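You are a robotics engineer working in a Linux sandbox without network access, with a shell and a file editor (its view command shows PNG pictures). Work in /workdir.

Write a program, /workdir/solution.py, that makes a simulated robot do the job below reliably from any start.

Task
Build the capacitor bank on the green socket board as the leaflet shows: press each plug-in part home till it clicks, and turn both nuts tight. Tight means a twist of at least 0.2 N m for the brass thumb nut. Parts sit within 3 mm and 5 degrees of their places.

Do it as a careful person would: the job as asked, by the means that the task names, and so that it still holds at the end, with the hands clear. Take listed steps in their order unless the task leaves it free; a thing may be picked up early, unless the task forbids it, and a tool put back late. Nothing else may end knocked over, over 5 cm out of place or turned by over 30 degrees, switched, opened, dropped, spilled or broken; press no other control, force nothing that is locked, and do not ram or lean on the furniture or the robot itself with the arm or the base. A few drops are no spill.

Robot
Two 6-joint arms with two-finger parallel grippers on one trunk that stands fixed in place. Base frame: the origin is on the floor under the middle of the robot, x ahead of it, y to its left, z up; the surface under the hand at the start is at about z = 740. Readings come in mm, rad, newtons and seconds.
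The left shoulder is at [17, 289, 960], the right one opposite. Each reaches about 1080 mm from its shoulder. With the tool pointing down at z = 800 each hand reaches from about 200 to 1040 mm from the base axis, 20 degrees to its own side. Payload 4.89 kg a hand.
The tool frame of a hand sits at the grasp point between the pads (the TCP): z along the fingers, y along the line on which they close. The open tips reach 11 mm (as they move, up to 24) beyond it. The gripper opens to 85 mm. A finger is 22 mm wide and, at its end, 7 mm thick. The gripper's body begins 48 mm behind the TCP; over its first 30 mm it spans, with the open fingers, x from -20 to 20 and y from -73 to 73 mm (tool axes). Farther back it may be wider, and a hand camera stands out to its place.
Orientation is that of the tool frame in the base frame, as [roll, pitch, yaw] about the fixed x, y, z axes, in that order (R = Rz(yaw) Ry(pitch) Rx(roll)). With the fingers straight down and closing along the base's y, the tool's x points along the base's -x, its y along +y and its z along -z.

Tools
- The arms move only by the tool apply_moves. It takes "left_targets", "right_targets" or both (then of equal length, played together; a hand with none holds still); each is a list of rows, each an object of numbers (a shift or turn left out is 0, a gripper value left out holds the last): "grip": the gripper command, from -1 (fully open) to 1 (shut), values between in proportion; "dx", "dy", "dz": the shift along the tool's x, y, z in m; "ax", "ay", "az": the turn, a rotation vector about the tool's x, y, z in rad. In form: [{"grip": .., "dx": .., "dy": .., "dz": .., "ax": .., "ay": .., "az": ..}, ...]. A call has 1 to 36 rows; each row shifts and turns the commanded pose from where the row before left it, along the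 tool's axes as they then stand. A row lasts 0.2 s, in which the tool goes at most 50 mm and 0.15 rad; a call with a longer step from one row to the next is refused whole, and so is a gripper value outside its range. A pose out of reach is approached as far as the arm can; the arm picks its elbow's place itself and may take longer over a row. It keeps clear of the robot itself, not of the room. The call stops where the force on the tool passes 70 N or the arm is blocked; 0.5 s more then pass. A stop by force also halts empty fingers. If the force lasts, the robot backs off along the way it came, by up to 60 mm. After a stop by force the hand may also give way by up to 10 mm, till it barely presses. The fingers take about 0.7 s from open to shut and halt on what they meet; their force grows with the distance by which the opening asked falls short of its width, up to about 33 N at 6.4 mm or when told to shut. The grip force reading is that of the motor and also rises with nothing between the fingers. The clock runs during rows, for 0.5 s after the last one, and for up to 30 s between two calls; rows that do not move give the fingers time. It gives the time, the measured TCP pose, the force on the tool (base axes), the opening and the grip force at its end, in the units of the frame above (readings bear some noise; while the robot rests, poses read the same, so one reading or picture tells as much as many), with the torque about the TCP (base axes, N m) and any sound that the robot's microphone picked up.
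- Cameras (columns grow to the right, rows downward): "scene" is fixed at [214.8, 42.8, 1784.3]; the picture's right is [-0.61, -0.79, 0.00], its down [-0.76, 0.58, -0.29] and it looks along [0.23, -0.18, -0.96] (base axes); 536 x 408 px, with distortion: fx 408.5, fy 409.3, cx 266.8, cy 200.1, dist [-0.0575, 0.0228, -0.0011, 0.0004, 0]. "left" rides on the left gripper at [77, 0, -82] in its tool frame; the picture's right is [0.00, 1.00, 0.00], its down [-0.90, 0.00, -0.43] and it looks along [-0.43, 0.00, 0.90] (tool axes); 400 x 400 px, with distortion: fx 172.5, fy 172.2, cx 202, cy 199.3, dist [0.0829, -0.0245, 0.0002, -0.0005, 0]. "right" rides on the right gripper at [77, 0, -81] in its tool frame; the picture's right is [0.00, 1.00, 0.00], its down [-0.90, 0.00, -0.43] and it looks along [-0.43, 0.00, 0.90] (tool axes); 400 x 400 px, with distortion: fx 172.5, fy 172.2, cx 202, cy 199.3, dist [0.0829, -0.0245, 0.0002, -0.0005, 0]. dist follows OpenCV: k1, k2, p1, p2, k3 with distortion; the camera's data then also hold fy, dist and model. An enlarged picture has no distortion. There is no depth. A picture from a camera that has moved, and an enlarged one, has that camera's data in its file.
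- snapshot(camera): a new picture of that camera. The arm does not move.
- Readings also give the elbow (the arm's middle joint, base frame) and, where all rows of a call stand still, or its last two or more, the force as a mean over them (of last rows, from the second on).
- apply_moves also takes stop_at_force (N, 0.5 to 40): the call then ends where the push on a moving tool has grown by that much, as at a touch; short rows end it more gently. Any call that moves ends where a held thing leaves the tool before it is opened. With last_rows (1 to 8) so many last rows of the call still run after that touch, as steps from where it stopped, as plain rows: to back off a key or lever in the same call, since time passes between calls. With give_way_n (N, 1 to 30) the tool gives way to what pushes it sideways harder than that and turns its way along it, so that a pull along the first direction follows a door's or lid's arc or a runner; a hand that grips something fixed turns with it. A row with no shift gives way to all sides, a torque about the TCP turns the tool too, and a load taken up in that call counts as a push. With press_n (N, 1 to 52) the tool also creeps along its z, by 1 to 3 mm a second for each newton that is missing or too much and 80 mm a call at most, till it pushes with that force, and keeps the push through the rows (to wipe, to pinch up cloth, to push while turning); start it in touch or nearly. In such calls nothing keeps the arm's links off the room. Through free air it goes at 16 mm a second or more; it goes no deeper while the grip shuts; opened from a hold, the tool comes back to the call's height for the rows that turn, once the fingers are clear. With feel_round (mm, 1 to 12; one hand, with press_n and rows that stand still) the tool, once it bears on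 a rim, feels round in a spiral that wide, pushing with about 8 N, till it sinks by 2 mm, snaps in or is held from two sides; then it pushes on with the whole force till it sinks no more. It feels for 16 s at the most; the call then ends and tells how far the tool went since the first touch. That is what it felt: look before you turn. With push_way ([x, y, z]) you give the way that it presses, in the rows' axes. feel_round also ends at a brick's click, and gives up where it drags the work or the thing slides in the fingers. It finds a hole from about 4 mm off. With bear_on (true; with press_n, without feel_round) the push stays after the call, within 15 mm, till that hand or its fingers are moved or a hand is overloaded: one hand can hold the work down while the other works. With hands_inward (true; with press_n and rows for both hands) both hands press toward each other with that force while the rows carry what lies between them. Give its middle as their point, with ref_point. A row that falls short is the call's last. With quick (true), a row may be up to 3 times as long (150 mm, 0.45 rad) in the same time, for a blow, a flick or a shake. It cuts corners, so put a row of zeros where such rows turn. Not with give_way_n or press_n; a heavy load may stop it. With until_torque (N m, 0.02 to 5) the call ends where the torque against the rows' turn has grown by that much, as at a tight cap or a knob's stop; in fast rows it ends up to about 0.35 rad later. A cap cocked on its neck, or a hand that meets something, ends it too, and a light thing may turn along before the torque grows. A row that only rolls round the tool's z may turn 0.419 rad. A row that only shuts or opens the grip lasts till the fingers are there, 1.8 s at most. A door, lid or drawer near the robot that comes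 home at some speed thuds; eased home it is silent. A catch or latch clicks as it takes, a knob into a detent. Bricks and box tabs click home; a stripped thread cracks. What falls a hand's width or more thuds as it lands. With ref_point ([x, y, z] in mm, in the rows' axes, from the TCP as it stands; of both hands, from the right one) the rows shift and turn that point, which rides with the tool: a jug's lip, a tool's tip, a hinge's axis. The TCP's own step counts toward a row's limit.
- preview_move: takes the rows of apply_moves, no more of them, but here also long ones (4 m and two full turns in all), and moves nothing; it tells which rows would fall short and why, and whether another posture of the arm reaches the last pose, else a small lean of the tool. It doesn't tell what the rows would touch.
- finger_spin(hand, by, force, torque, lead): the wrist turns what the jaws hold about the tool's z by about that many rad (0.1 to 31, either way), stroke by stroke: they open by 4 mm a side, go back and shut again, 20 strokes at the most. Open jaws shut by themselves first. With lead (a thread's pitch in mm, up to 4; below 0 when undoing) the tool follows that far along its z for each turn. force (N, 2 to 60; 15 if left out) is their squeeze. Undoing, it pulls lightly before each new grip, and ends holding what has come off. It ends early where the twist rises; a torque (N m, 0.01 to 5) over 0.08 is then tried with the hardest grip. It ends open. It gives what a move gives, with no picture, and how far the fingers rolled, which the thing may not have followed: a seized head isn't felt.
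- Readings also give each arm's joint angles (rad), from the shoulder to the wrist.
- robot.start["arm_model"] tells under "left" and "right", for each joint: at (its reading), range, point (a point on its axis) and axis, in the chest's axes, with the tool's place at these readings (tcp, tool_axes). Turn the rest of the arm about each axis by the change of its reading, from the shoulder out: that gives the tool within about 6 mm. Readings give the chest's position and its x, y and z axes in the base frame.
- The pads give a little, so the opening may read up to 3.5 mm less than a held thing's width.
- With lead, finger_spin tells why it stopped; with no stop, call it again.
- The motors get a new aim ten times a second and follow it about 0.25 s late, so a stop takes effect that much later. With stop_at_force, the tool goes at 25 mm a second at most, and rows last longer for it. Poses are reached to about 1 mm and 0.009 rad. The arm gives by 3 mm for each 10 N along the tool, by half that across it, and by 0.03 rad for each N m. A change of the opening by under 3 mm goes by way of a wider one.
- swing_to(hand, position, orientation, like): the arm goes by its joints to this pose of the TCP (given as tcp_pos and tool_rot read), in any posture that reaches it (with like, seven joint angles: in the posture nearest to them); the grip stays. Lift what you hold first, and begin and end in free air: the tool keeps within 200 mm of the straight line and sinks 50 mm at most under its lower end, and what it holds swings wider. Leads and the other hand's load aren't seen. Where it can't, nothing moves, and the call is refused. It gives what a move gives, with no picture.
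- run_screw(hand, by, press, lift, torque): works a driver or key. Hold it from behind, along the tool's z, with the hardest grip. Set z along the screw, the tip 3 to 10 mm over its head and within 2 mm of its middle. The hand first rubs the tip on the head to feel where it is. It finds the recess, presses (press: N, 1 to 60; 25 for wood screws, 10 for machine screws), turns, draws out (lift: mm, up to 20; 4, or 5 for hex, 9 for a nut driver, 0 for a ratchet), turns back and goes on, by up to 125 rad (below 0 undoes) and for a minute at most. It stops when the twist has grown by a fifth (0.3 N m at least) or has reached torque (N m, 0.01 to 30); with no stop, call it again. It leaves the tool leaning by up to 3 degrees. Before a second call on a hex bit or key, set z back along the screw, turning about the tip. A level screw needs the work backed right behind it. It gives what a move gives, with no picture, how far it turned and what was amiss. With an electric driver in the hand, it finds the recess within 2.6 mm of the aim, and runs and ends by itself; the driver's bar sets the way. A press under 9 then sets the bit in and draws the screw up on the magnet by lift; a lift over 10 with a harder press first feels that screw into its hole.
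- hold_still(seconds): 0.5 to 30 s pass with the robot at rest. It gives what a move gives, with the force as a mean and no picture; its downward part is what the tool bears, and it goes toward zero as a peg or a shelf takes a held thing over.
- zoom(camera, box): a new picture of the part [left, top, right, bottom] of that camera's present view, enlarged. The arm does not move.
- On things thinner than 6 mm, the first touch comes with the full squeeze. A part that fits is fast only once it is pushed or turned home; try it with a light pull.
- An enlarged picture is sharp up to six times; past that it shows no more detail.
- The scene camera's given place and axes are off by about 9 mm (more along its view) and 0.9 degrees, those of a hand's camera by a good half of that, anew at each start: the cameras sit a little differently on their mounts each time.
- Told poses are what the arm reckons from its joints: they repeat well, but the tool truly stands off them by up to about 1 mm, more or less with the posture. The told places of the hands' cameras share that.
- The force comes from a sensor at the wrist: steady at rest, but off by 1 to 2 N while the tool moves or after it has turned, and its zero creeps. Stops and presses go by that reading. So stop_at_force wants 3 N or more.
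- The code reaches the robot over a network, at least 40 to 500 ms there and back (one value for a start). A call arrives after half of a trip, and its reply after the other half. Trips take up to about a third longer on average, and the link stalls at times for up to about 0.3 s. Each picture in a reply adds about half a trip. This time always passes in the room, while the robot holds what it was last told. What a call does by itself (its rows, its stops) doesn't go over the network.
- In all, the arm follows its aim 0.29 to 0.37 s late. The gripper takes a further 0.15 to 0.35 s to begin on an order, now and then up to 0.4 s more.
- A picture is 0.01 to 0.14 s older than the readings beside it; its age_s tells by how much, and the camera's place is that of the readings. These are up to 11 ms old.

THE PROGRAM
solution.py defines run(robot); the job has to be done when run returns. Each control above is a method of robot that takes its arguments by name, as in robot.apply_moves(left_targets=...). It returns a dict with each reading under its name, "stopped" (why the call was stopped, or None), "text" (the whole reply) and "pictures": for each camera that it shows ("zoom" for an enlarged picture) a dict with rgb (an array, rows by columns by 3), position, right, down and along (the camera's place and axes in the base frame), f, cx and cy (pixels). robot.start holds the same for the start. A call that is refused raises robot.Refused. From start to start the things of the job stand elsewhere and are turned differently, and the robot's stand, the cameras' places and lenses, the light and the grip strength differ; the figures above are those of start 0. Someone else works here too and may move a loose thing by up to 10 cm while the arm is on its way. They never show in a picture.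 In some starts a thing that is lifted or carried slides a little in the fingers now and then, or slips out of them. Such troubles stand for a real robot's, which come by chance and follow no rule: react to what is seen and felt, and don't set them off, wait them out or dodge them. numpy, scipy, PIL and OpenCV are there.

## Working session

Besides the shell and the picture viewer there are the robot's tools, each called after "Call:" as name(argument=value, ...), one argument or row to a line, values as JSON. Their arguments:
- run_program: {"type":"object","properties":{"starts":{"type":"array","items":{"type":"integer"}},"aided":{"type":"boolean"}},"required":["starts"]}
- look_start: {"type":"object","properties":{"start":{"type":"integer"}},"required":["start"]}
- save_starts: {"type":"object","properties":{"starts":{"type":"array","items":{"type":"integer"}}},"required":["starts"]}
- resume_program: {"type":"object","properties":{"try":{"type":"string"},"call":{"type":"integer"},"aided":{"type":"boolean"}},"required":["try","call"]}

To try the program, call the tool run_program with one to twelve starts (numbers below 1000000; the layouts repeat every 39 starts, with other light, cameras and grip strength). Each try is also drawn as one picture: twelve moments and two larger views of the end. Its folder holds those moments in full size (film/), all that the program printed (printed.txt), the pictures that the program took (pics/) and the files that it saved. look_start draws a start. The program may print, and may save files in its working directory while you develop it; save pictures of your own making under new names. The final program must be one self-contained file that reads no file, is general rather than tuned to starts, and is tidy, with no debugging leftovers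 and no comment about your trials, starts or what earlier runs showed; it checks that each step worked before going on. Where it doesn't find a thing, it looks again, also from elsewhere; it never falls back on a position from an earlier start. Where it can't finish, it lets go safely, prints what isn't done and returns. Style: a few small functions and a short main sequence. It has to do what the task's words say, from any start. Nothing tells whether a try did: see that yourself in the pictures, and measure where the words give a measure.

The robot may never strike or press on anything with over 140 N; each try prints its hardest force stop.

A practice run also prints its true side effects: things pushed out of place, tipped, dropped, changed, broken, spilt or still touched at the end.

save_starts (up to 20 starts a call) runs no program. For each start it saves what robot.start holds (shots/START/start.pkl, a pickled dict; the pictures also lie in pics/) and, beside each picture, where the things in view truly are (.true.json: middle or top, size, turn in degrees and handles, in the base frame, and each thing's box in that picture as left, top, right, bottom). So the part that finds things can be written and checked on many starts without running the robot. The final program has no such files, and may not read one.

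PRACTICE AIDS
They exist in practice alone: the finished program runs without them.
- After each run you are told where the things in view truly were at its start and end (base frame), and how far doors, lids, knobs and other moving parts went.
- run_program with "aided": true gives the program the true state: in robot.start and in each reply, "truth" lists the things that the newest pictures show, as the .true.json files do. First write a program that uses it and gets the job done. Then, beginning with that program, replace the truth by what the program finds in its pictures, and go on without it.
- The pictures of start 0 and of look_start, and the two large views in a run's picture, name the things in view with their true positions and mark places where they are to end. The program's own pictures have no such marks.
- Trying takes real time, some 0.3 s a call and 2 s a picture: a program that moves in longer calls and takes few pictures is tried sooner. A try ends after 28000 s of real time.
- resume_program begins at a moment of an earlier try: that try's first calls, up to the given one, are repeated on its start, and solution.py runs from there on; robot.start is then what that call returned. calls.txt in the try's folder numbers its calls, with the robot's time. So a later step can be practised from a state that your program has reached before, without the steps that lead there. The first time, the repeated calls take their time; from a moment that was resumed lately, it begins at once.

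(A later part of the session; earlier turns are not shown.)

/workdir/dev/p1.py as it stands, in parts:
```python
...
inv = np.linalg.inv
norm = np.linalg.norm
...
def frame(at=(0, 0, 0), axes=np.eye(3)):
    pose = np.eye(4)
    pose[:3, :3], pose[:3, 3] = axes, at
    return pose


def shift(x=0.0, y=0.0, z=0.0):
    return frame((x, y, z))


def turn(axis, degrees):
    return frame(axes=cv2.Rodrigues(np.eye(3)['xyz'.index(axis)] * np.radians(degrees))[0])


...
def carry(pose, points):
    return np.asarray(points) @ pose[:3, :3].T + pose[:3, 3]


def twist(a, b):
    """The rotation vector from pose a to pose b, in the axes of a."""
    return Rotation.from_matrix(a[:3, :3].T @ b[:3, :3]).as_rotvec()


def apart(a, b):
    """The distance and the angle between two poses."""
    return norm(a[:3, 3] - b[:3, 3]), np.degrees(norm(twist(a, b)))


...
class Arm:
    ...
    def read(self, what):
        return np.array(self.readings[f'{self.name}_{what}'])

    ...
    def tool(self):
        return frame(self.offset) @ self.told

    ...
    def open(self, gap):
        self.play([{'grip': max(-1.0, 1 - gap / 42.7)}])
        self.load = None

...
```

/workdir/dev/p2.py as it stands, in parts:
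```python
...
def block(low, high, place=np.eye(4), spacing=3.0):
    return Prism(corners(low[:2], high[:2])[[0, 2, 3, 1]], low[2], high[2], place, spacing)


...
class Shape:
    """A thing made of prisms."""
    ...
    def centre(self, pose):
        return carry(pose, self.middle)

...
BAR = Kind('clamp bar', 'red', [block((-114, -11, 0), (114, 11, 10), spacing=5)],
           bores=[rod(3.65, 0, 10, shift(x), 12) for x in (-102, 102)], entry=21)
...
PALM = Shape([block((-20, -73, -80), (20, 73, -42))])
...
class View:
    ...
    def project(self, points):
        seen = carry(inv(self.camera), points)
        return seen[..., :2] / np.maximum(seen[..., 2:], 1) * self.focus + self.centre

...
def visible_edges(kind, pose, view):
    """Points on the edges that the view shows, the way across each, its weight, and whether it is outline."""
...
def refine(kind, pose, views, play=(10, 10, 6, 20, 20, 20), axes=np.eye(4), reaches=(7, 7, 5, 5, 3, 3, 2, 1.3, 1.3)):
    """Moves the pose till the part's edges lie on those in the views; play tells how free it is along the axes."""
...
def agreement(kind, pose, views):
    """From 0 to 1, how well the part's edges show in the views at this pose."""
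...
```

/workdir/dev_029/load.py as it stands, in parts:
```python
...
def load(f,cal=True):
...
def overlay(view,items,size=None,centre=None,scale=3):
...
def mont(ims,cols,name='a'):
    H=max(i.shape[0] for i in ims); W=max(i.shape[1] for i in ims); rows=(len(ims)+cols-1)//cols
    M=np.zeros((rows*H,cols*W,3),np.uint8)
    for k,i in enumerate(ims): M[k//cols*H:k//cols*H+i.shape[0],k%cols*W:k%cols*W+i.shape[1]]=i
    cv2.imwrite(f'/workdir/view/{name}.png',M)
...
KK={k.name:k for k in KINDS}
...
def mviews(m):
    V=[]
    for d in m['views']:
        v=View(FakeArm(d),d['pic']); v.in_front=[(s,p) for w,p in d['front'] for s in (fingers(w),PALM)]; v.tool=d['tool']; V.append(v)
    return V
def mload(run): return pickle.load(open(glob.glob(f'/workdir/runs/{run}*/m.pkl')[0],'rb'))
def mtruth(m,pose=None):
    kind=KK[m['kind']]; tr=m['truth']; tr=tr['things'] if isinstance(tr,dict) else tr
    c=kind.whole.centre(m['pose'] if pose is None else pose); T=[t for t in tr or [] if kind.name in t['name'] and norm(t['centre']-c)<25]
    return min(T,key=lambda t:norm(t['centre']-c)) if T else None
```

```bash
cd /workdir && cat dev/load.py dev/dbg.py dev/pm.py dev/mk.sh; for s in 2117 12367 5531 3260 4389 1002 13500; do echo "== $s"; cat runs/030_start$s/printed.txt; done
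```

```text
import sys,pickle,glob,time,warnings
for p in ('p1','p2','p3'):
    try: exec(compile(open(f'/workdir/dev/{p}.py').read(),p,'exec'))
    except FileNotFoundError: pass
np.set_printoptions(precision=2,suppress=True,linewidth=170)
def files(): 
    d={}
    for f in sorted(glob.glob('/workdir/runs/*/data.pkl')): d[int(f.split('start')[1].split('/')[0])]=f
    return dict(sorted(d.items()))
def load(f,cal=True):
    D=pickle.load(open(f,'rb')); arms={n:Arm(None,n,D['start']) for n in('left','right')}
    for e in D['log']:
        v=View(arms[e['arm']],e['pic']); v.told=e['told']; e['view']=v
    D['arms']=list(arms.values()); D['V']=lambda tag:[e['view'] for e in D['log'] if e['tag']==tag]
    for a in D['arms']: learn_table_tint(a,D['V']('survey'))
    if cal:
        b,s=Plan(D['V']('survey'),'green',(300,-400),(900,400),TABLE+10).best(60,120,np.arange(-30,31,2),10)
        D['rough']=(b,s); D['board']=calibrate(D['arms'],D['V']('board'),at_height(b,SOCKET_TOP))
        D['leaflet']=find_leaflet(D['V']('wide')+[D['V']('survey')[i] for i in (0,2)],D['board'])
    return D
def overlay(view,items,size=None,centre=None,scale=3):
    im=view.rgb.clip(0,255).astype(np.uint8)[:,:,::-1]
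    o=np.zeros(2)
    if size:
        c=view.project(centre); h=size/2/view.pixel(centre); o=c-h; scale=scale*100/(2*h); n=int(2*h*scale+.5)
    else: n=400*scale
    im=cv2.warpAffine(im,np.array([[scale,0,-o[0]*scale],[0,scale,-o[1]*scale]]),(n,n),flags=cv2.INTER_CUBIC)
    for kind,pose in items:
        p,a,w,ol=visible_edges(kind,pose,view)
        for u,k in zip((view.project(p)-o)*scale,ol): cv2.circle(im,tuple(np.clip(u,-999,9999).round().astype(int)),1,(255,0,255) if k else (255,255,0),-1)
        for pin in kind.pins:
            u=(view.project(carry(pose,pin.vertices.mean(0)-[0,0,4]))-o)*scale; cv2.circle(im,tuple(np.clip(u,-999,9999).round().astype(int)),3,(0,0,255),1)
    return im
def mont(ims,cols,name='a'):
    H=max(i.shape[0] for i in ims); W=max(i.shape[1] for i in ims); rows=(len(ims)+cols-1)//cols
    M=np.zeros((rows*H,cols*W,3),np.uint8)
    for k,i in enumerate(ims): M[k//cols*H:k//cols*H+i.shape[0],k%cols*W:k%cols*W+i.shape[1]]=i
    cv2.imwrite(f'/workdir/view/{name}.png',M)
KN={'yellow tank capacitor':CAPACITOR,'blue current sensor':SENSOR,'white bleeder resistor':RESISTOR,'red clamp bar':BAR,'brass thumb nut':NUT}
KK={k.name:k for k in KINDS}
class FakeArm:
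    def __init__(s,d): s.told=d['camera']; s.offset=np.zeros(3); s.mount=np.eye(4); s.table_tint=d['tint']; s.name=d['arm']
def mviews(m):
    V=[]
    for d in m['views']:
        v=View(FakeArm(d),d['pic']); v.in_front=[(s,p) for w,p in d['front'] for s in (fingers(w),PALM)]; v.tool=d['tool']; V.append(v)
    return V
def mload(run): return pickle.load(open(glob.glob(f'/workdir/runs/{run}*/m.pkl')[0],'rb'))
def mtruth(m,pose=None):
    kind=KK[m['kind']]; tr=m['truth']; tr=tr['things'] if isinstance(tr,dict) else tr
    c=kind.whole.centre(m['pose'] if pose is None else pose); T=[t for t in tr or [] if kind.name in t['name'] and norm(t['centre']-c)<25]
    return min(T,key=lambda t:norm(t['centre']-c)) if T else None


# ================= DEV ONLY
import pickle, time, traceback, resource
_f=open('log.txt','w'); _S={'truth':None,'t':0,'n':0}; _M=[]
def L(*a): print('%5.0f #%d'%(_S['t'],_S['n']),*a,file=_f,flush=True)
np.set_printoptions(precision=1,suppress=True,linewidth=200)
class _Spy:
    def __init__(s,r): s.r=r; s.start=r.start; s.Refused=r.Refused
    def __getattr__(s,n):
        def f(**k):
            r=getattr(s.r,n)(**k); _S['n']+=1; _S['t']=r.get('t',_S['t'])
            if n=='zoom': _S['truth']=r.get('truth'); _S['pic']=r['pictures']['zoom']
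            if n!='zoom' and (r.get('stopped') or r.get('heard') or 'feel_round' in k or 'until_torque' in k or n=='finger_spin'):
                h=k.get('hand') or ('left' if 'left_targets' in k else 'right')
                L('  CALL',n,h[0],{a:b for a,b in k.items() if 'targets' not in a and a not in('push_way','hand')},'stop:',str(r.get('stopped')).split('hand): ')[-1][:60],'heard:',r.get('heard'),'tcp',r.get(h+'_tcp_pos'),'F',r.get(h+'_force'),'gap',r.get(h+'_grip_width'),[l[:70] for l in r['text'].split('\n') if ('rolled' in l or 'felt' in l or 'first touch' in l) and 'stopped' not in l])
            return r
        return f
def _truth(kind,pose):
    tr=_S['truth']; tr=tr['things'] if isinstance(tr,dict) else tr
    c=kind.whole.centre(pose); c=c+(0 if not kind.pins else 0)
    T=[t for t in tr or [] if kind.name in t['name']]
    if not T: return ''
    t=min(T,key=lambda t:norm(t['centre']-c))
    if norm(t['centre']-c)>25: return ''
    return 'err %s tilt %.1f/%s'%(c-t['centre'],np.degrees(np.arccos(np.clip(pose[2,2],-1,1))),t.get('tilt'))
def _desc(g):
    m=carry(inv(g.pose),g.kind.middle); return 'w%d lean%.1f u%.1f d%.1f a%d'%(g.width,g.lean,m[0],tip(g.width)-m[2],g.area)
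_look=Arm.look; _V=[]
def _look2(s,p):
    v=_look(s,p); v.raw=dict(_S['pic']); _V.append(v); return v
Arm.look=_look2
def _keep(tag,kind,pose,views,**k):
    _M.append(dict(tag=tag,t=_S['t'],kind=kind.name,pose=pose,truth=_S['truth'],views=[dict(pic=v.raw,camera=v.camera,tint=v.arm.table_tint,arm=v.arm.name,tool=frame(v.arm.offset)@v.told,front=[(round(2*sh.bodies[0].vertices[:,1].min()),p) for sh,p in v.in_front if sh not in (PALM,LEAFLET)]) for v in views],**k))
def _wrap(cls,name,after):
    old=getattr(cls,name)
    def new(s,*a,**k):
        if name in('attempt',): _V.clear()
        n0=len(_V); before=[x.load for x in s.arms]
        try: r=old(s,*a,**k)
        except Trouble as e:
            if not getattr(e,'told',0): L('TROUBLE in',name,e,'gaps',[x.gap for x in s.arms]); e.told=1
            if name=='measure' and _V[n0:] and a[0].load: _keep('lost',s.kind,a[0].tool@inv(a[0].load.pose),_V[n0:])
            raise
        except Exception as e:
            if not getattr(e,'told',0): L('EXCEPTION in',name,traceback.format_exc()[-700:]); e.told=1
            raise
        after(s,r,a,_V[n0:],before); return r
    setattr(cls,name,new)
def _m(s,r,a,V,b):
    old=b[s.arms.index(a[0])]; exp=a[0].tool@inv(old.pose); d=inv(a[0].tool)@r@inv(exp)@a[0].tool
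    L(' measure',a[0].name[0],len(V),_desc(a[0].load),'moved',a[0].tool[:3,:3].T@(s.kind.centre(r)-s.kind.centre(exp)),'%.1f'%np.degrees(twist(np.eye(4),d)[1]),'ag %.2f'%agreement(s.kind,r,V),'gap %.1f'%a[0].read('grip_width'),_truth(s.kind,r))
    _keep('measure',s.kind,r,V,expected=exp)
_wrap(Job,'measure',_m)
def _c(s,r,a,V,b):
    ro=s.route(r.arm,r.grip); t=r.part.pose@r.grip.pose
    L('PICK',s.kind.name,r.part.centre,'sc %.2f'%r.part.score,r.arm.name[0],_desc(r.grip),'tilt %.0f play'%np.degrees(np.arccos(min(1,-t[2,2]))),r.play,'c%.1f'%r.cost,'->',('aside' if ro.grip is None else 'direct' if ro.meeting is None else _desc(ro.grip)))
_wrap(Job,'choose',_c)
def _i(s,r,a,V,b):
    L(' inspect',a[0].kind.name,a[0].centre,'%.2f'%a[0].score,[(x.part.centre.round().tolist(),round(float(x.part.score),2),_truth(x.part.kind,x.part.pose)) for x in r])
    _keep('inspect',a[0].kind,r[0].part.pose if r else a[0].pose,V)
_wrap(Bench,'inspect',_i)
_wrap(Bench,'review',lambda s,r,a,V,b:_keep('survey',BAR,s.board,s.views,loose=[(p.kind.name,p.pose,p.score) for p in s.loose],built=len(s.built),leaflet=s.leaflet) or L('STOCK board',s.board[:3,3],'leaflet',s.leaflet[:2,3],[(p.kind.name.split()[-1][:3],*p.centre[:2].round().astype(int).tolist(),round(float(p.score),2)) for p in s.loose]))
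def _s(s,r,a,V,b): L(' set_in',r,'at',(a[0].tool@inv(a[0].load.pose)-s.seat)[:3,3])
_wrap(Job,'set_in',_s)
_wrap(Job,'occupant',lambda s,r,a,V,b:(L(' occupant',None if r is None else (r-s.seat)[:3,3]),_keep('occupant',s.kind,s.seat if r is None else r,V)))
_fp=find_plate
def find_plate(views,low,high):
    p,s=_fp(views,low,high); tr=_S['truth']; tr=(tr['things'] if isinstance(tr,dict) else tr) or []
    L(' plate',p[:2,3],'%.2f yaw %.2f'%(s,np.degrees(np.arctan2(p[1,0],p[0,0]))),[(t['centre'][:2],t['yaw']) for t in tr if 'board' in t['name']]); return p,s
def _tr(tag):
    tr=_S['truth']; tr=(tr['things'] if isinstance(tr,dict) else tr) or []
_wrap(Bench,'lay_aside',lambda s,r,a,V,b:L(' done lay_aside'))
_wrap(Bench,'find_board',lambda *a:None)
for _n in ('hand_over','draw_clear','pick_up','tighten','let_go','attempt','make_fast'): _wrap(Job,_n,lambda s,r,a,V,b,_n=_n:L(' done',_n) if _n not in('pick_up','attempt','let_go') else None)
_ag=agreement
def agreement(kind,pose,views):
    r=_ag(kind,pose,views); import sys; who=sys._getframe(1).f_code.co_name
    if who in('pick_up','let_go'):
        loc=sys._getframe(1).f_locals; ref=loc['part'].pose if who=='pick_up' else loc['self'].seat
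        L(' ',who,'ag %.2f'%r,'moved',kind.centre(pose)-kind.centre(ref),'%.1f'%apart(pose,ref)[1],_truth(kind,pose)); _keep(who,kind,pose,views)
    return r
_run=run
def run(robot):
    t=time.time()
    try: _run(_Spy(robot))
    except Exception: L(traceback.format_exc()); print(traceback.format_exc()[-600:])
    pickle.dump(_M,open('m.pkl','wb')); L('END real %.0f'%(time.time()-t),'rss',resource.getrusage(resource.RUSAGE_SELF).ru_maxrss//1000)
# pm.py run t0 t1 cols size : montage of the zoom pictures of a try between two times
import sys,glob,cv2,json,numpy as np
d=glob.glob('/workdir/runs/'+sys.argv[1]+'*')[0]; t0,t1,cols,size=float(sys.argv[2]),float(sys.argv[3]),int(sys.argv[4]),int(sys.argv[5])
Z=[l.split() for l in open(d+'/calls.txt') if 'zoom' in l]; F=sorted(glob.glob(d+'/pics/*_zoom.png'),key=lambda f:int(f.split('/')[-1].split('_')[0]))
assert len(Z)==len(F),(len(Z),len(F))
ims=[cv2.putText(cv2.resize(cv2.imread(f),(size,size),interpolation=cv2.INTER_AREA),'#%s %.0fs'%(z[0],float(z[1])),(3,14),0,.45,(0,0,255),1) for z,f in zip(Z,F) if t0<=float(z[1])<=t1]
ims+=[ims[0]*0]*(-len(ims)%cols)
cv2.imwrite('/workdir/view/a.png',np.vstack([np.hstack(ims[i:i+cols]) for i in range(0,len(ims),cols)])); print(len(ims))
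#!/bin/bash
cd /workdir; cat dev/p1.py dev/p2.py dev/p3.py dev/p4.py "$@" > solution.py; python -m py_compile solution.py; wc -l solution.py
== 2117
Setback: the resistor is no longer where it was.
Setback: the clamp bar needs a better grip.
Setback: the clamp bar needs a better grip.
Setback: the clamp bar needs a better grip.
The capacitor bank is built.
== 12367
Setback: the left hand did not get through (stopped in row 22 (left hand): the held thing left the tool; the commanded pose is now the measured one).
Setback: no clamp bar could be lifted.
Setback: no thumb nut could be lifted.
The capacitor bank is built.
== 5531
Setback: the capacitor has slipped.
Setback: the capacitor is no longer where it was.
Setback: the left hand did not get through (stopped in row 9 (left hand): the held thing left the tool; the commanded pose is now the measured one).
Setback: the sensor has slipped.
Setback: the thumb nut is not in its seat.
The capacitor bank is built.
== 3260
Setback: the capacitor is no longer where it was.
Setback: the capacitor needs a better grip.
Setback: the capacitor needs a better grip.
Setback: no capacitor could be lifted.
The capacitor bank is built.
== 4389
Setback: the capacitor has slipped.
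Setback: no capacitor could be lifted.
Setback: no sensor could be lifted.
The capacitor bank is built.
== 1002
Setback: the capacitor is no longer where it was.
Setback: the thumb nut has slipped.
The capacitor bank is built.
== 13500
Setback: the left hand did not get through (stopped in row 1 (left hand): the held thing left the tool; the commanded pose is now the measured one).
The capacitor bank is built.
```

```bash
cd /workdir && cat > dev/barfit.py <<'EOF'
exec(open('/workdir/dev/load.py').read())
from multiprocessing import Pool
def variant(kind, expected, tool, views, yaw):
    pivot = frame(kind.centre(expected), tool[:3, :3])
    angles = (0, -4, 4)
    def fit(x, z, angle, play, reaches):
        seed = pivot @ shift(x, 0, z) @ turn('y', angle) @ inv(pivot) @ expected
        return refine(kind, seed, views, play, tool, reaches)
    def worth(pose):
        slide = norm(kind.centre(pose) - pivot[:3, 3]) + apart(pose, expected)[1]
        return agreement(kind, pose, views) + 0.04 * (pose is unmoved) - min(slide / 150, 0.16)
    unmoved = fit(0, 0, 0, (0.5, 0.3, 0.5, 0.3, 0.4, yaw), (2, 1.3, 1, 1))
    near = [fit(x, z, 0, (2, 0.3, 2, 0.3, 1.5, yaw), (3, 2, 2, 1.3, 1, 1))
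            for x, z in ((0, 0), (3, 0), (-3, 0), (0, 3), (0, 7))]
    far = [fit(x, z, angle, (8, 0.3, 8, 0.5, 20, max(yaw,.5)), (5, 4, 3, 3, 2, 2, 1.3, 1, 1, 1))
           for x, z, angle in itertools.product((0, -7, 7), (0, 7), angles)]
    allp=[unmoved]+near+far
    best=max(allp,key=worth)
    second=max([worth(p) for p in allp if norm(kind.centre(p)-kind.centre(best))>2.0],default=0)
    return best, agreement(kind,best,views), worth(best)-second, agreement(kind,unmoved,views)
def one(f):
    out=[]
    for m in pickle.load(open(f,'rb')):
        if m['tag']=='measure' and m['kind']=='clamp bar':
            V=mviews(m); t=mtruth(m); tool=V[0].tool; row=[]
            for yaw in (0.3,1.5):
                p,ag,lead,agu=variant(BAR,m['expected'],tool,V,yaw)
                err=tool[:3,:3].T@(BAR.centre(p)-t['centre']) if t is not None else np.full(3,np.nan)
                mv=tool[:3,:3].T@(BAR.centre(p)-BAR.centre(m['expected']))
                row.append((err,mv,np.degrees(twist(m['expected'],p)),ag,lead,agu))
            out.append((f.split('/')[-2],m['t'],len(V),row,np.degrees(np.arccos(-tool[2,2]))))
    return out
if __name__=='__main__':
    F=sorted(glob.glob('/workdir/runs/02[689]*/m.pkl')+glob.glob('/workdir/runs/031*/m.pkl'))
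    with Pool(6) as P: R=sum(P.map(one,F),[])
    for name,t,n,row,lean in R:
        print(name,int(t),n,'%.0f'%lean,' | '.join('e%s mv%.1f %.1f° ag%.2f lead%.2f u%.2f'%(np.round(e,1),norm(mv),norm(tw),ag,lead,agu) for e,mv,tw,ag,lead,agu in row))
EOF
nproc; OMP_NUM_THREADS=1 timeout 560 python dev/barfit.py 2>&1 | tail -70
```

```text
2
026_start10 852 1 0 e[-1.2  0.5 -0.6] mv0.1 0.1° ag0.99 lead0.06 u0.99 | e[-1.3  0.5 -0.6] mv0.1 0.2° ag0.99 lead0.06 u0.99
026_start10 855 1 0 e[-1.5  0.  -0.9] mv0.1 0.0° ag0.98 lead0.05 u0.98 | e[-1.5  0.  -0.9] mv0.1 0.2° ag0.98 lead0.05 u0.98
026_start11 901 1 1 e[0.3 0.2 1.1] mv0.1 0.1° ag0.99 lead0.05 u0.99 | e[0.3 0.2 1.1] mv0.0 0.2° ag0.99 lead0.05 u0.99
026_start11 904 1 0 e[0.6 0.3 0.1] mv0.0 0.0° ag0.99 lead0.06 u0.99 | e[0.6 0.3 0.1] mv0.0 0.1° ag0.99 lead0.06 u0.99
026_start17 791 1 0 e[ 0.2 -0.4 -0. ] mv0.0 0.1° ag0.99 lead0.05 u0.99 | e[ 0.2 -0.4 -0. ] mv0.0 0.2° ag0.98 lead0.04 u0.98
026_start17 793 1 0 e[0.2 0.1 0.7] mv0.0 0.0° ag0.98 lead0.05 u0.98 | e[0.2 0.1 0.7] mv0.0 0.1° ag0.98 lead0.05 u0.98
026_start18 862 1 0 e[-1.1  0.3 -0.2] mv0.1 0.0° ag0.88 lead0.04 u0.88 | e[-1.1  0.3 -0.2] mv0.1 0.1° ag0.87 lead0.03 u0.87
026_start18 866 1 0 e[-0.5 -0.1  0.8] mv0.2 0.0° ag0.88 lead0.06 u0.88 | e[-0.5 -0.1  0.8] mv0.2 0.2° ag0.88 lead0.06 u0.88
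026_start23 676 1 0 e[0.3 0.3 1.1] mv0.0 0.0° ag0.99 lead0.06 u0.99 | e[0.3 0.3 1.1] mv0.0 0.0° ag0.99 lead0.06 u0.99
026_start23 679 1 0 e[-0.2 -0.5  0.1] mv0.1 0.0° ag0.99 lead0.07 u0.99 | e[-0.2 -0.5  0.1] mv0.0 0.0° ag0.99 lead0.07 u0.99
026_start25 881 1 1 e[-0.7  0.1 -0.5] mv0.1 0.1° ag0.86 lead0.06 u0.86 | e[-0.7  0.1 -0.5] mv0.1 0.5° ag0.86 lead0.05 u0.86
026_start25 884 1 0 e[-0.6 -0.3 -0.3] mv0.1 0.1° ag0.84 lead0.03 u0.84 | e[-0.5 -0.2 -0.3] mv0.1 0.3° ag0.84 lead0.05 u0.84
026_start30 835 1 0 e[ 0.2 -0.8  0.7] mv0.1 0.0° ag1.00 lead0.06 u1.00 | e[ 0.2 -0.8  0.7] mv0.1 0.0° ag1.00 lead0.06 u1.00
026_start30 838 1 0 e[-0.1 -0.3  1.1] mv0.0 0.0° ag0.99 lead0.06 u0.99 | e[-0.1 -0.3  1.1] mv0.0 0.0° ag0.99 lead0.06 u0.99
026_start31 757 1 0 e[ 0.2 -0.1  0.8] mv0.1 0.0° ag0.96 lead0.04 u0.96 | e[ 0.2 -0.   0.8] mv0.1 0.1° ag0.96 lead0.03 u0.96
026_start31 761 1 0 e[ 0.9 -0.4  0.9] mv0.1 0.0° ag0.98 lead0.05 u0.98 | e[ 0.9 -0.4  0.9] mv0.1 0.0° ag0.98 lead0.05 u0.98
026_start35 646 1 0 e[ 0.1  0.2 -1.2] mv0.1 0.0° ag0.99 lead0.06 u0.99 | e[ 0.1  0.2 -1.2] mv0.1 0.1° ag0.99 lead0.06 u0.99
026_start35 649 1 0 e[-0.2  0.4 -0.6] mv0.1 0.0° ag0.98 lead0.05 u0.98 | e[-0.2  0.4 -0.6] mv0.1 0.1° ag0.98 lead0.05 u0.98
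026_start55 913 1 0 e[-0.3  0.4  0.4] mv0.1 0.0° ag0.92 lead0.06 u0.92 | e[-0.3  0.4  0.4] mv0.1 0.1° ag0.92 lead0.06 u0.92
026_start55 917 1 0 e[0.5 0.2 1. ] mv0.1 0.0° ag0.92 lead0.05 u0.92 | e[0.5 0.2 1. ] mv0.1 0.1° ag0.92 lead0.05 u0.92
026_start7 801 1 0 e[-0.4 -0.2  0. ] mv0.1 0.1° ag0.99 lead0.07 u0.99 | e[-0.4 -0.2  0. ] mv0.1 0.2° ag0.99 lead0.07 u0.99
026_start7 807 1 0 e[-0.   0.3 -0.4] mv0.1 0.0° ag0.99 lead0.07 u0.99 | e[-0.   0.3 -0.4] mv0.0 0.1° ag0.99 lead0.07 u0.99
026_start8 870 1 0 e[-0.2 -0.6 -0. ] mv0.1 0.0° ag1.00 lead0.06 u1.00 | e[-0.2 -0.6 -0. ] mv0.1 0.0° ag1.00 lead0.06 u1.00
026_start8 874 1 0 e[-0.4  0.4 -0.1] mv0.1 0.0° ag0.99 lead0.06 u0.99 | e[-0.4  0.4 -0.1] mv0.1 0.0° ag0.99 lead0.06 u0.99
028_start18 749 1 0 e[-0.5 -0.1 -0.1] mv0.0 0.0° ag1.00 lead0.06 u1.00 | e[-0.5 -0.1 -0.1] mv0.0 0.1° ag1.00 lead0.06 u1.00
028_start25 784 1 0 e[-0.6  0.5  0.4] mv0.1 0.0° ag0.83 lead0.04 u0.83 | e[-0.6  0.5  0.4] mv0.1 0.0° ag0.83 lead0.04 u0.83
028_start26 758 1 0 e[0.3 0.5 0.4] mv0.0 0.0° ag1.00 lead0.06 u1.00 | e[0.3 0.5 0.4] mv0.0 0.1° ag1.00 lead0.06 u1.00
028_start27 667 1 0 e[ 0.4 -0.3 -1. ] mv0.1 0.0° ag0.96 lead0.07 u0.96 | e[ 0.4 -0.3 -1. ] mv0.1 0.0° ag0.96 lead0.07 u0.96
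028_start28 811 1 0 e[ 0.3  0.4 -0.4] mv0.0 0.0° ag0.99 lead0.06 u0.99 | e[ 0.3  0.4 -0.4] mv0.0 0.2° ag0.99 lead0.06 u0.99
028_start29 667 1 0 e[0.2 0.1 4.1] mv4.9 2.8° ag0.92 lead0.02 u0.78 | e[-0.5  0.1 -0.7] mv0.1 0.6° ag0.87 lead0.02 u0.87
028_start29 710 1 0 e[-0.5 -0.4  0. ] mv0.1 0.1° ag0.89 lead0.04 u0.89 | e[-0.5 -0.3  0. ] mv0.1 0.3° ag0.90 lead0.05 u0.90
028_start31 665 1 0 e[-0.8 -0.5 -0.1] mv0.1 0.1° ag0.83 lead0.03 u0.83 | e[-0.8 -0.5 -0.1] mv0.1 0.2° ag0.83 lead0.02 u0.83
028_start32 746 1 0 e[-0.1 -0.1 -1.5] mv0.1 0.0° ag0.83 lead0.05 u0.83 | e[-0.1 -0.1 -1.5] mv0.1 0.0° ag0.83 lead0.05 u0.83
028_start33 855 1 0 e[ 0.5  0.4 -0.2] mv0.1 0.1° ag0.99 lead0.05 u0.99 | e[ 0.5  0.4 -0.2] mv0.0 0.2° ag0.99 lead0.05 u0.99
028_start34 677 1 0 e[0.2 0.6 0. ] mv0.2 0.0° ag0.93 lead0.04 u0.93 | e[0.2 0.6 0. ] mv0.2 0.1° ag0.93 lead0.04 u0.93
028_start37 727 1 0 e[ 0.6 -0.5 -1.7] mv0.0 0.0° ag0.99 lead0.06 u0.99 | e[ 0.6 -0.5 -1.7] mv0.0 0.0° ag0.99 lead0.06 u0.99
028_start38 683 1 0 e[-0.3  0.1  0.1] mv0.0 0.0° ag0.99 lead0.05 u0.99 | e[-0.3  0.2  0.1] mv0.0 0.1° ag0.99 lead0.05 u0.99
029_start195 861 1 0 e[nan nan nan] mv0.8 0.2° ag0.95 lead0.00 u0.90 | e[nan nan nan] mv0.1 0.2° ag0.95 lead0.05 u0.95
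029_start196 730 1 0 e[nan nan nan] mv0.1 0.1° ag0.90 lead0.05 u0.90 | e[nan nan nan] mv0.1 0.3° ag0.90 lead0.05 u0.90
029_start200 659 1 0 e[nan nan nan] mv0.1 0.1° ag0.74 lead0.06 u0.74 | e[nan nan nan] mv0.1 0.4° ag0.74 lead0.06 u0.74
029_start201 742 1 0 e[nan nan nan] mv0.1 0.0° ag0.99 lead0.06 u0.99 | e[nan nan nan] mv0.1 0.1° ag0.99 lead0.06 u0.99
029_start202 697 1 0 e[nan nan nan] mv0.1 0.0° ag1.00 lead0.06 u1.00 | e[nan nan nan] mv0.1 0.1° ag1.00 lead0.06 u1.00
029_start206 892 1 0 e[nan nan nan] mv0.0 0.0° ag0.87 lead0.04 u0.87 | e[nan nan nan] mv0.0 0.2° ag0.86 lead0.03 u0.86
029_start207 729 1 0 e[nan nan nan] mv0.1 0.1° ag0.99 lead0.06 u0.99 | e[nan nan nan] mv0.1 0.1° ag0.99 lead0.06 u0.99
029_start208 630 1 0 e[nan nan nan] mv0.1 0.1° ag0.89 lead0.05 u0.89 | e[nan nan nan] mv0.0 0.4° ag0.89 lead0.06 u0.89
029_start209 747 1 0 e[nan nan nan] mv0.1 0.1° ag0.99 lead0.06 u0.99 | e[nan nan nan] mv0.1 0.3° ag0.99 lead0.06 u0.99
029_start210 897 1 0 e[nan nan nan] mv0.0 0.1° ag0.96 lead0.07 u0.96 | e[nan nan nan] mv0.0 0.2° ag0.96 lead0.06 u0.96
029_start219 793 1 0 e[nan nan nan] mv0.1 0.1° ag0.89 lead0.06 u0.89 | e[nan nan nan] mv0.0 0.4° ag0.89 lead0.06 u0.89
029_start231 736 1 0 e[nan nan nan] mv0.1 0.0° ag0.73 lead0.06 u0.73 | e[nan nan nan] mv0.1 0.1° ag0.74 lead0.06 u0.74
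031_start12367 838 1 0 e[-0.9  0.1  0.5] mv0.1 0.0° ag0.91 lead0.07 u0.91 | e[-0.9  0.1  0.5] mv0.1 0.3° ag0.91 lead0.07 u0.91
031_start2117 731 1 0 e[ 0.6 -0.1 -1.1] mv0.2 0.1° ag0.83 lead0.06 u0.83 | e[ 0.6 -0.1 -1.1] mv0.2 0.2° ag0.83 lead0.06 u0.83
031_start3260 681 1 0 e[ 0.2  0.3 -0.1] mv0.0 0.0° ag0.97 lead0.04 u0.97 | e[ 0.2  0.3 -0.1] mv0.0 0.0° ag0.97 lead0.04 u0.97
031_start4389 829 1 0 e[ 0.2 -0.2 -0.8] mv0.1 0.0° ag0.91 lead0.04 u0.91 | e[ 0.2 -0.2 -0.8] mv0.1 0.1° ag0.90 lead0.04 u0.90
031_start5531 728 1 0 e[-0.9 -0.3  0.6] mv0.1 0.0° ag0.98 lead0.05 u0.98 | e[-0.9 -0.3  0.6] mv0.1 0.1° ag0.98 lead0.05 u0.98
```

```bash
cd /workdir && tail -3 runs/030_start12367/calls.txt; grep -c zoom runs/030_start12367/calls.txt; grep -n "finger_spin" runs/030_start12367/calls.txt | head -3;  grep -n "finger_spin" runs/030_start5531/calls.txt | cut -c1-120; ls runs/030_start12367
```

```text
561 1642.9 s apply_moves
562 1643.2 s zoom
563 1646.1 s apply_moves
166
446:446 1027.8 s finger_spin
447:447 1091.6 s finger_spin
448:448 1127.4 s finger_spin
561:561 1076.0 s finger_spin
562:562 1139.7 s finger_spin
563:563 1176.0 s finger_spin
564:564 1190.3 s finger_spin
565:565 1204.5 s finger_spin
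580:580 1236.0 s finger_spin
581:581 1250.0 s finger_spin
582:582 1264.1 s finger_spin
610:610 1369.3 s finger_spin
611:611 1434.8 s finger_spin
612:612 1469.8 s finger_spin
613:613 1484.0 s finger_spin
614:614 1497.5 s finger_spin
calls.txt
film
film.png
pics
printed.txt
solution.py
```

```bash
cd /workdir && cat > /tmp/v.py <<'EOF'
exec(open('/workdir/dev/load.py').read())
ims=[]
for r in ('028_start29','029_start231','031_start2117','029_start200'):
    m=[m for m in mload(r) if m['tag']=='measure' and m['kind']=='clamp bar'][0]
    v=mviews(m)[0]
    print(r, v.rgb.shape, inv(v.tool)@m['expected']@np.r_[BAR.middle,1], (inv(v.tool)@v.camera)[:3,3])
    im=overlay(v,[(BAR,m['expected'])],scale=2)
    for z,c in ((-42,(0,255,0)),(-48,(0,255,255)),(-55,(0,128,255))):
        u=v.project(carry(v.tool,[(20,-30,z),(20,30,z)]))*2
        cv2.line(im,tuple(u[0].astype(int)),tuple(u[1].astype(int)),c,1)
    ims.append(im[:,150:650])
mont(ims,4)
EOF
python /tmp/v.py
```

```text
028_start29 (400, 400, 3) [ 0.    0.   20.86  1.  ] [ 72.69   1.73 -80.91]
029_start231 (400, 400, 3) [-0.    0.   20.86  1.  ] [ 71.74  -3.19 -72.67]
031_start2117 (400, 400, 3) [ 0.   -0.   18.86  1.  ] [ 77.1    5.89 -87.89]
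029_start200 (400, 400, 3) [-0.    0.   20.86  1.  ] [ 73.21  -1.81 -75.21]
```

View /workdir/view/a.png

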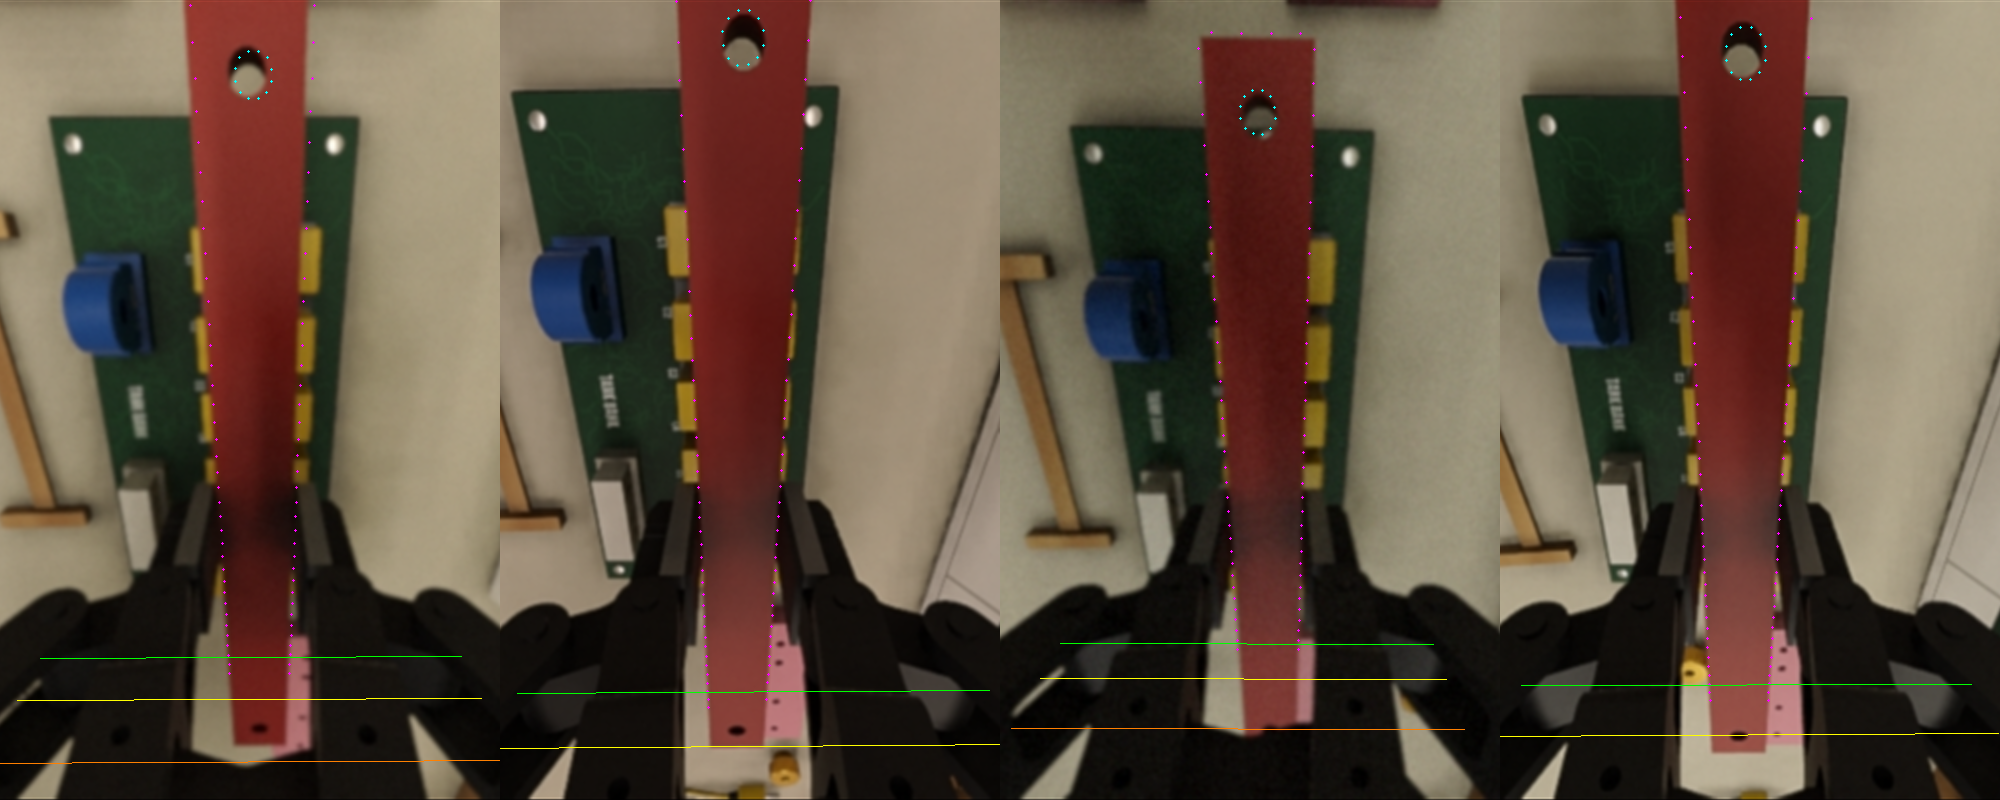

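```bash
cd /workdir && cat > dev/barfit2.py <<'EOF'
exec(open('/workdir/dev/barfit.py').read().split("def one")[0])
PALM2=Shape([block((-20, -73, -80), (20, 73, -53))])
SL=[(0,0,0),(4,0,0),(-6,0,0),(0,3,0),(0,0,3),(8,2,-2)]
def one(f):
    out=[]
    for m in [m for m in pickle.load(open(f,'rb')) if m['tag']=='measure' and m['kind']=='clamp bar'][-1 if 'start29' not in f else 0:][:1]:
        V=mviews(m); tool=V[0].tool; true=m['expected']; row=[]
        front=V[0].in_front
        for yaw,palm in ((0.3,PALM),(1.5,PALM),(1.5,PALM2)):
            V[0].in_front=[(palm if s is PALM else s,p) for s,p in front]
            r=[]
            for x,z,a in SL:
                pv=frame(BAR.centre(true),tool[:3,:3]); exp=pv@inv(shift(x,0,z)@turn('y',a))@inv(pv)@true
                p,ag,lead,agu=variant(BAR,exp,tool,V,yaw)
                d=tool[:3,:3].T@(BAR.centre(p)-BAR.centre(true))
                r.append((abs(d[0]),abs(d[2]),apart(p,true)[1],ag))
            row.append(r)
        out.append((f.split('/')[-2],np.array(row)))
    return out
if __name__=='__main__':
    F=sorted(glob.glob('/workdir/runs/02[689]*/m.pkl')+glob.glob('/workdir/runs/031*/m.pkl'))
    with Pool(2) as P: R=sum(P.map(one,F,1),[])
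    pickle.dump(R,open('/tmp/bar2.pkl','wb'))
    A=np.array([r for _,r in R])
    for k,name in enumerate(('now','yaw','yaw+palm')):
        print(name)
        for j,s in enumerate(SL):
            a=A[:,k,j]; print('  ',s,'mean',a.mean(0),'max',a.max(0)[:3],'minag %.2f'%a[:,3].min(),'bad',((a[:,0]>2)|(a[:,1]>3)|(a[:,2]>2)).sum(),'of',len(a))
EOF
time OMP_NUM_THREADS=1 timeout 575 python dev/barfit2.py 2>&1 | tail -40
```

```text
now
   (0, 0, 0) mean [0.1  0.15 0.11 0.93] max [0.75 4.8  2.82] minag 0.73 bad 1 of 41
   (4, 0, 0) mean [0.57 0.57 0.39 0.94] max [2.47 5.33 1.46] minag 0.74 bad 4 of 41
   (-6, 0, 0) mean [1.01 0.98 0.53 0.94] max [6.5  6.02 1.85] minag 0.74 bad 4 of 41
   (0, 3, 0) mean [0.22 2.31 0.11 0.92] max [1.29 3.95 0.94] minag 0.71 bad 3 of 41
   (0, 0, 3) mean [0.8  0.66 2.62 0.93] max [2.23 6.2  3.13] minag 0.74 bad 40 of 41
   (8, 2, -2) mean [0.87 1.51 1.65 0.94] max [3.34 5.14 3.04] minag 0.74 bad 19 of 41
yaw
   (0, 0, 0) mean [0.06 0.02 0.15 0.93] max [0.15 0.05 0.61] minag 0.74 bad 0 of 41
   (4, 0, 0) mean [0.62 0.51 0.44 0.94] max [2.5  5.28 2.45] minag 0.74 bad 5 of 41
   (-6, 0, 0) mean [0.95 0.87 0.53 0.94] max [6.49 5.48 1.95] minag 0.75 bad 3 of 41
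   (0, 3, 0) mean [0.24 2.4  0.19 0.92] max [1.3  3.78 0.62] minag 0.71 bad 2 of 41
   (0, 0, 3) mean [0.74 0.49 2.72 0.93] max [2.1  2.55 3.13] minag 0.75 bad 41 of 41
   (8, 2, -2) mean [0.89 1.55 1.64 0.94] max [3.68 5.23 3.04] minag 0.74 bad 19 of 41
yaw+palm
   (0, 0, 0) mean [0.06 0.06 0.15 0.93] max [0.17 0.71 0.54] minag 0.66 bad 0 of 41
   (4, 0, 0) mean [0.71 0.39 0.37 0.94] max [2.54 1.23 0.74] minag 0.65 bad 4 of 41
   (-6, 0, 0) mean [1.05 0.73 0.59 0.94] max [6.3  2.13 1.49] minag 0.66 bad 1 of 41
   (0, 3, 0) mean [0.43 1.45 0.33 0.93] max [1.16 3.   1.29] minag 0.62 bad 1 of 41
   (0, 0, 3) mean [0.66 0.87 1.38 0.94] max [2.07 3.17 3.1 ] minag 0.65 bad 13 of 41
   (8, 2, -2) mean [0.86 0.76 0.85 0.93] max [3.99 2.27 2.21] minag 0.65 bad 3 of 41
real	5m27.526s
user	10m34.163s
sys	0m1.488s
```

```bash
cd /workdir && cat > dev/palm.py <<'EOF'
exec(open('/workdir/dev/load.py').read())
from multiprocessing import Pool
PALM2=Shape([block((-20, -73, -80), (20, 73, -53))])
def one(f):
    out=[]
    for m in pickle.load(open(f,'rb')):
        if m['tag'] in('measure','pick_up','let_go'):
            V=mviews(m); kind=KK[m['kind']]
            n0=sum(len(visible_edges(kind,m['pose'],v)[0]) for v in V); a0=agreement(kind,m['pose'],V)
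            for v in V: v.in_front=[(PALM2 if s is PALM else s,p) for s,p in v.in_front]
            n1=sum(len(visible_edges(kind,m['pose'],v)[0]) for v in V); a1=agreement(kind,m['pose'],V)
            out.append((m['tag'],m['kind'],len(V),n0,n1,a0,a1))
    return out
if __name__=='__main__':
    F=sorted(glob.glob('/workdir/runs/02[89]*/m.pkl')+glob.glob('/workdir/runs/031*/m.pkl'))
    with Pool(2) as P: R=sum(P.map(one,F,1),[])
    for key in sorted(set(r[:3] for r in R)):
        a=np.array([r[3:] for r in R if r[:3]==key]); print(key,len(a),'changed',(a[:,0]!=a[:,1]).sum(),'min ag %.2f -> %.2f'%(a[:,2].min(),a[:,3].min()),'largest drop %.2f'%(a[:,2]-a[:,3]).max())
EOF
time OMP_NUM_THREADS=1 timeout 575 python dev/palm.py 2>&1 | tail -40
```

```text
('let_go', 'capacitor', 1) 174 changed 0 min ag 0.73 -> 0.73 largest drop 0.00
('let_go', 'clamp bar', 1) 29 changed 18 min ag 0.59 -> 0.59 largest drop 0.13
('let_go', 'resistor', 1) 29 changed 0 min ag 0.91 -> 0.91 largest drop 0.00
('let_go', 'sensor', 1) 29 changed 0 min ag 0.72 -> 0.72 largest drop 0.00
('let_go', 'thumb nut', 1) 58 changed 0 min ag 0.77 -> 0.77 largest drop 0.00
('measure', 'capacitor', 1) 175 changed 0 min ag 0.88 -> 0.88 largest drop 0.00
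('measure', 'capacitor', 2) 332 changed 0 min ag 0.84 -> 0.84 largest drop 0.00
('measure', 'clamp bar', 1) 30 changed 30 min ag 0.73 -> 0.56 largest drop 0.22
('measure', 'resistor', 1) 29 changed 0 min ag 0.90 -> 0.90 largest drop 0.00
('measure', 'resistor', 2) 4 changed 0 min ag 0.80 -> 0.80 largest drop 0.00
('measure', 'sensor', 1) 29 changed 0 min ag 0.80 -> 0.80 largest drop 0.00
('measure', 'sensor', 2) 58 changed 0 min ag 0.74 -> 0.74 largest drop 0.00
('measure', 'thumb nut', 1) 61 changed 0 min ag 0.93 -> 0.93 largest drop 0.00
('measure', 'thumb nut', 2) 4 changed 0 min ag 0.86 -> 0.86 largest drop 0.00
('pick_up', 'capacitor', 1) 191 changed 0 min ag 0.00 -> 0.00 largest drop 0.00
('pick_up', 'clamp bar', 1) 30 changed 19 min ag 0.75 -> 0.75 largest drop 0.02
('pick_up', 'resistor', 1) 30 changed 0 min ag 0.00 -> 0.00 largest drop 0.00
('pick_up', 'sensor', 1) 32 changed 0 min ag 0.73 -> 0.73 largest drop 0.00
('pick_up', 'thumb nut', 1) 60 changed 0 min ag 0.86 -> 0.86 largest drop 0.00
real	0m15.229s
user	0m27.470s
sys	0m1.526s
```

```bash
cd /workdir && python dev/pm.py 030_start5531 1200 1290 4 400 && cp view/a.png view/b.png; sed -n 563,584p runs/030_start5531/calls.txt; awk '$2>700 && $2<1030 && /zoom/{printf "%s:%s ",$1,$2}' runs/030_start12367/calls.txt
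```

```text
12
563 1176.0 s finger_spin
564 1190.3 s finger_spin
565 1204.5 s finger_spin
566 1206.0 s apply_moves
567 1207.5 s apply_moves
568 1207.6 s zoom
569 1209.2 s apply_moves
570 1209.3 s zoom
571 1213.0 s apply_moves
572 1215.8 s apply_moves
573 1215.9 s zoom
574 1217.4 s apply_moves
575 1217.5 s zoom
576 1218.7 s apply_moves
577 1220.0 s apply_moves
578 1221.7 s apply_moves
579 1223.6 s apply_moves
580 1236.0 s finger_spin
581 1250.0 s finger_spin
582 1264.1 s finger_spin
583 1265.2 s apply_moves
584 1266.5 s apply_moves
330:722.9 331:723.5 337:735.8 338:736.4 343:754.0 349:768.1 353:776.2 356:783.5 358:785.9 363:795.6 370:809.0 376:822.8 379:828.6 382:834.5 383:835.1 386:840.0 387:840.6 390:845.1 391:845.6 394:850.2 395:850.7 398:866.6 401:870.2 403:872.7 406:877.1 408:879.5 413:891.3 419:902.1 424:917.0 427:923.3 429:926.7 431:929.2 436:938.8 442:951.3 
```

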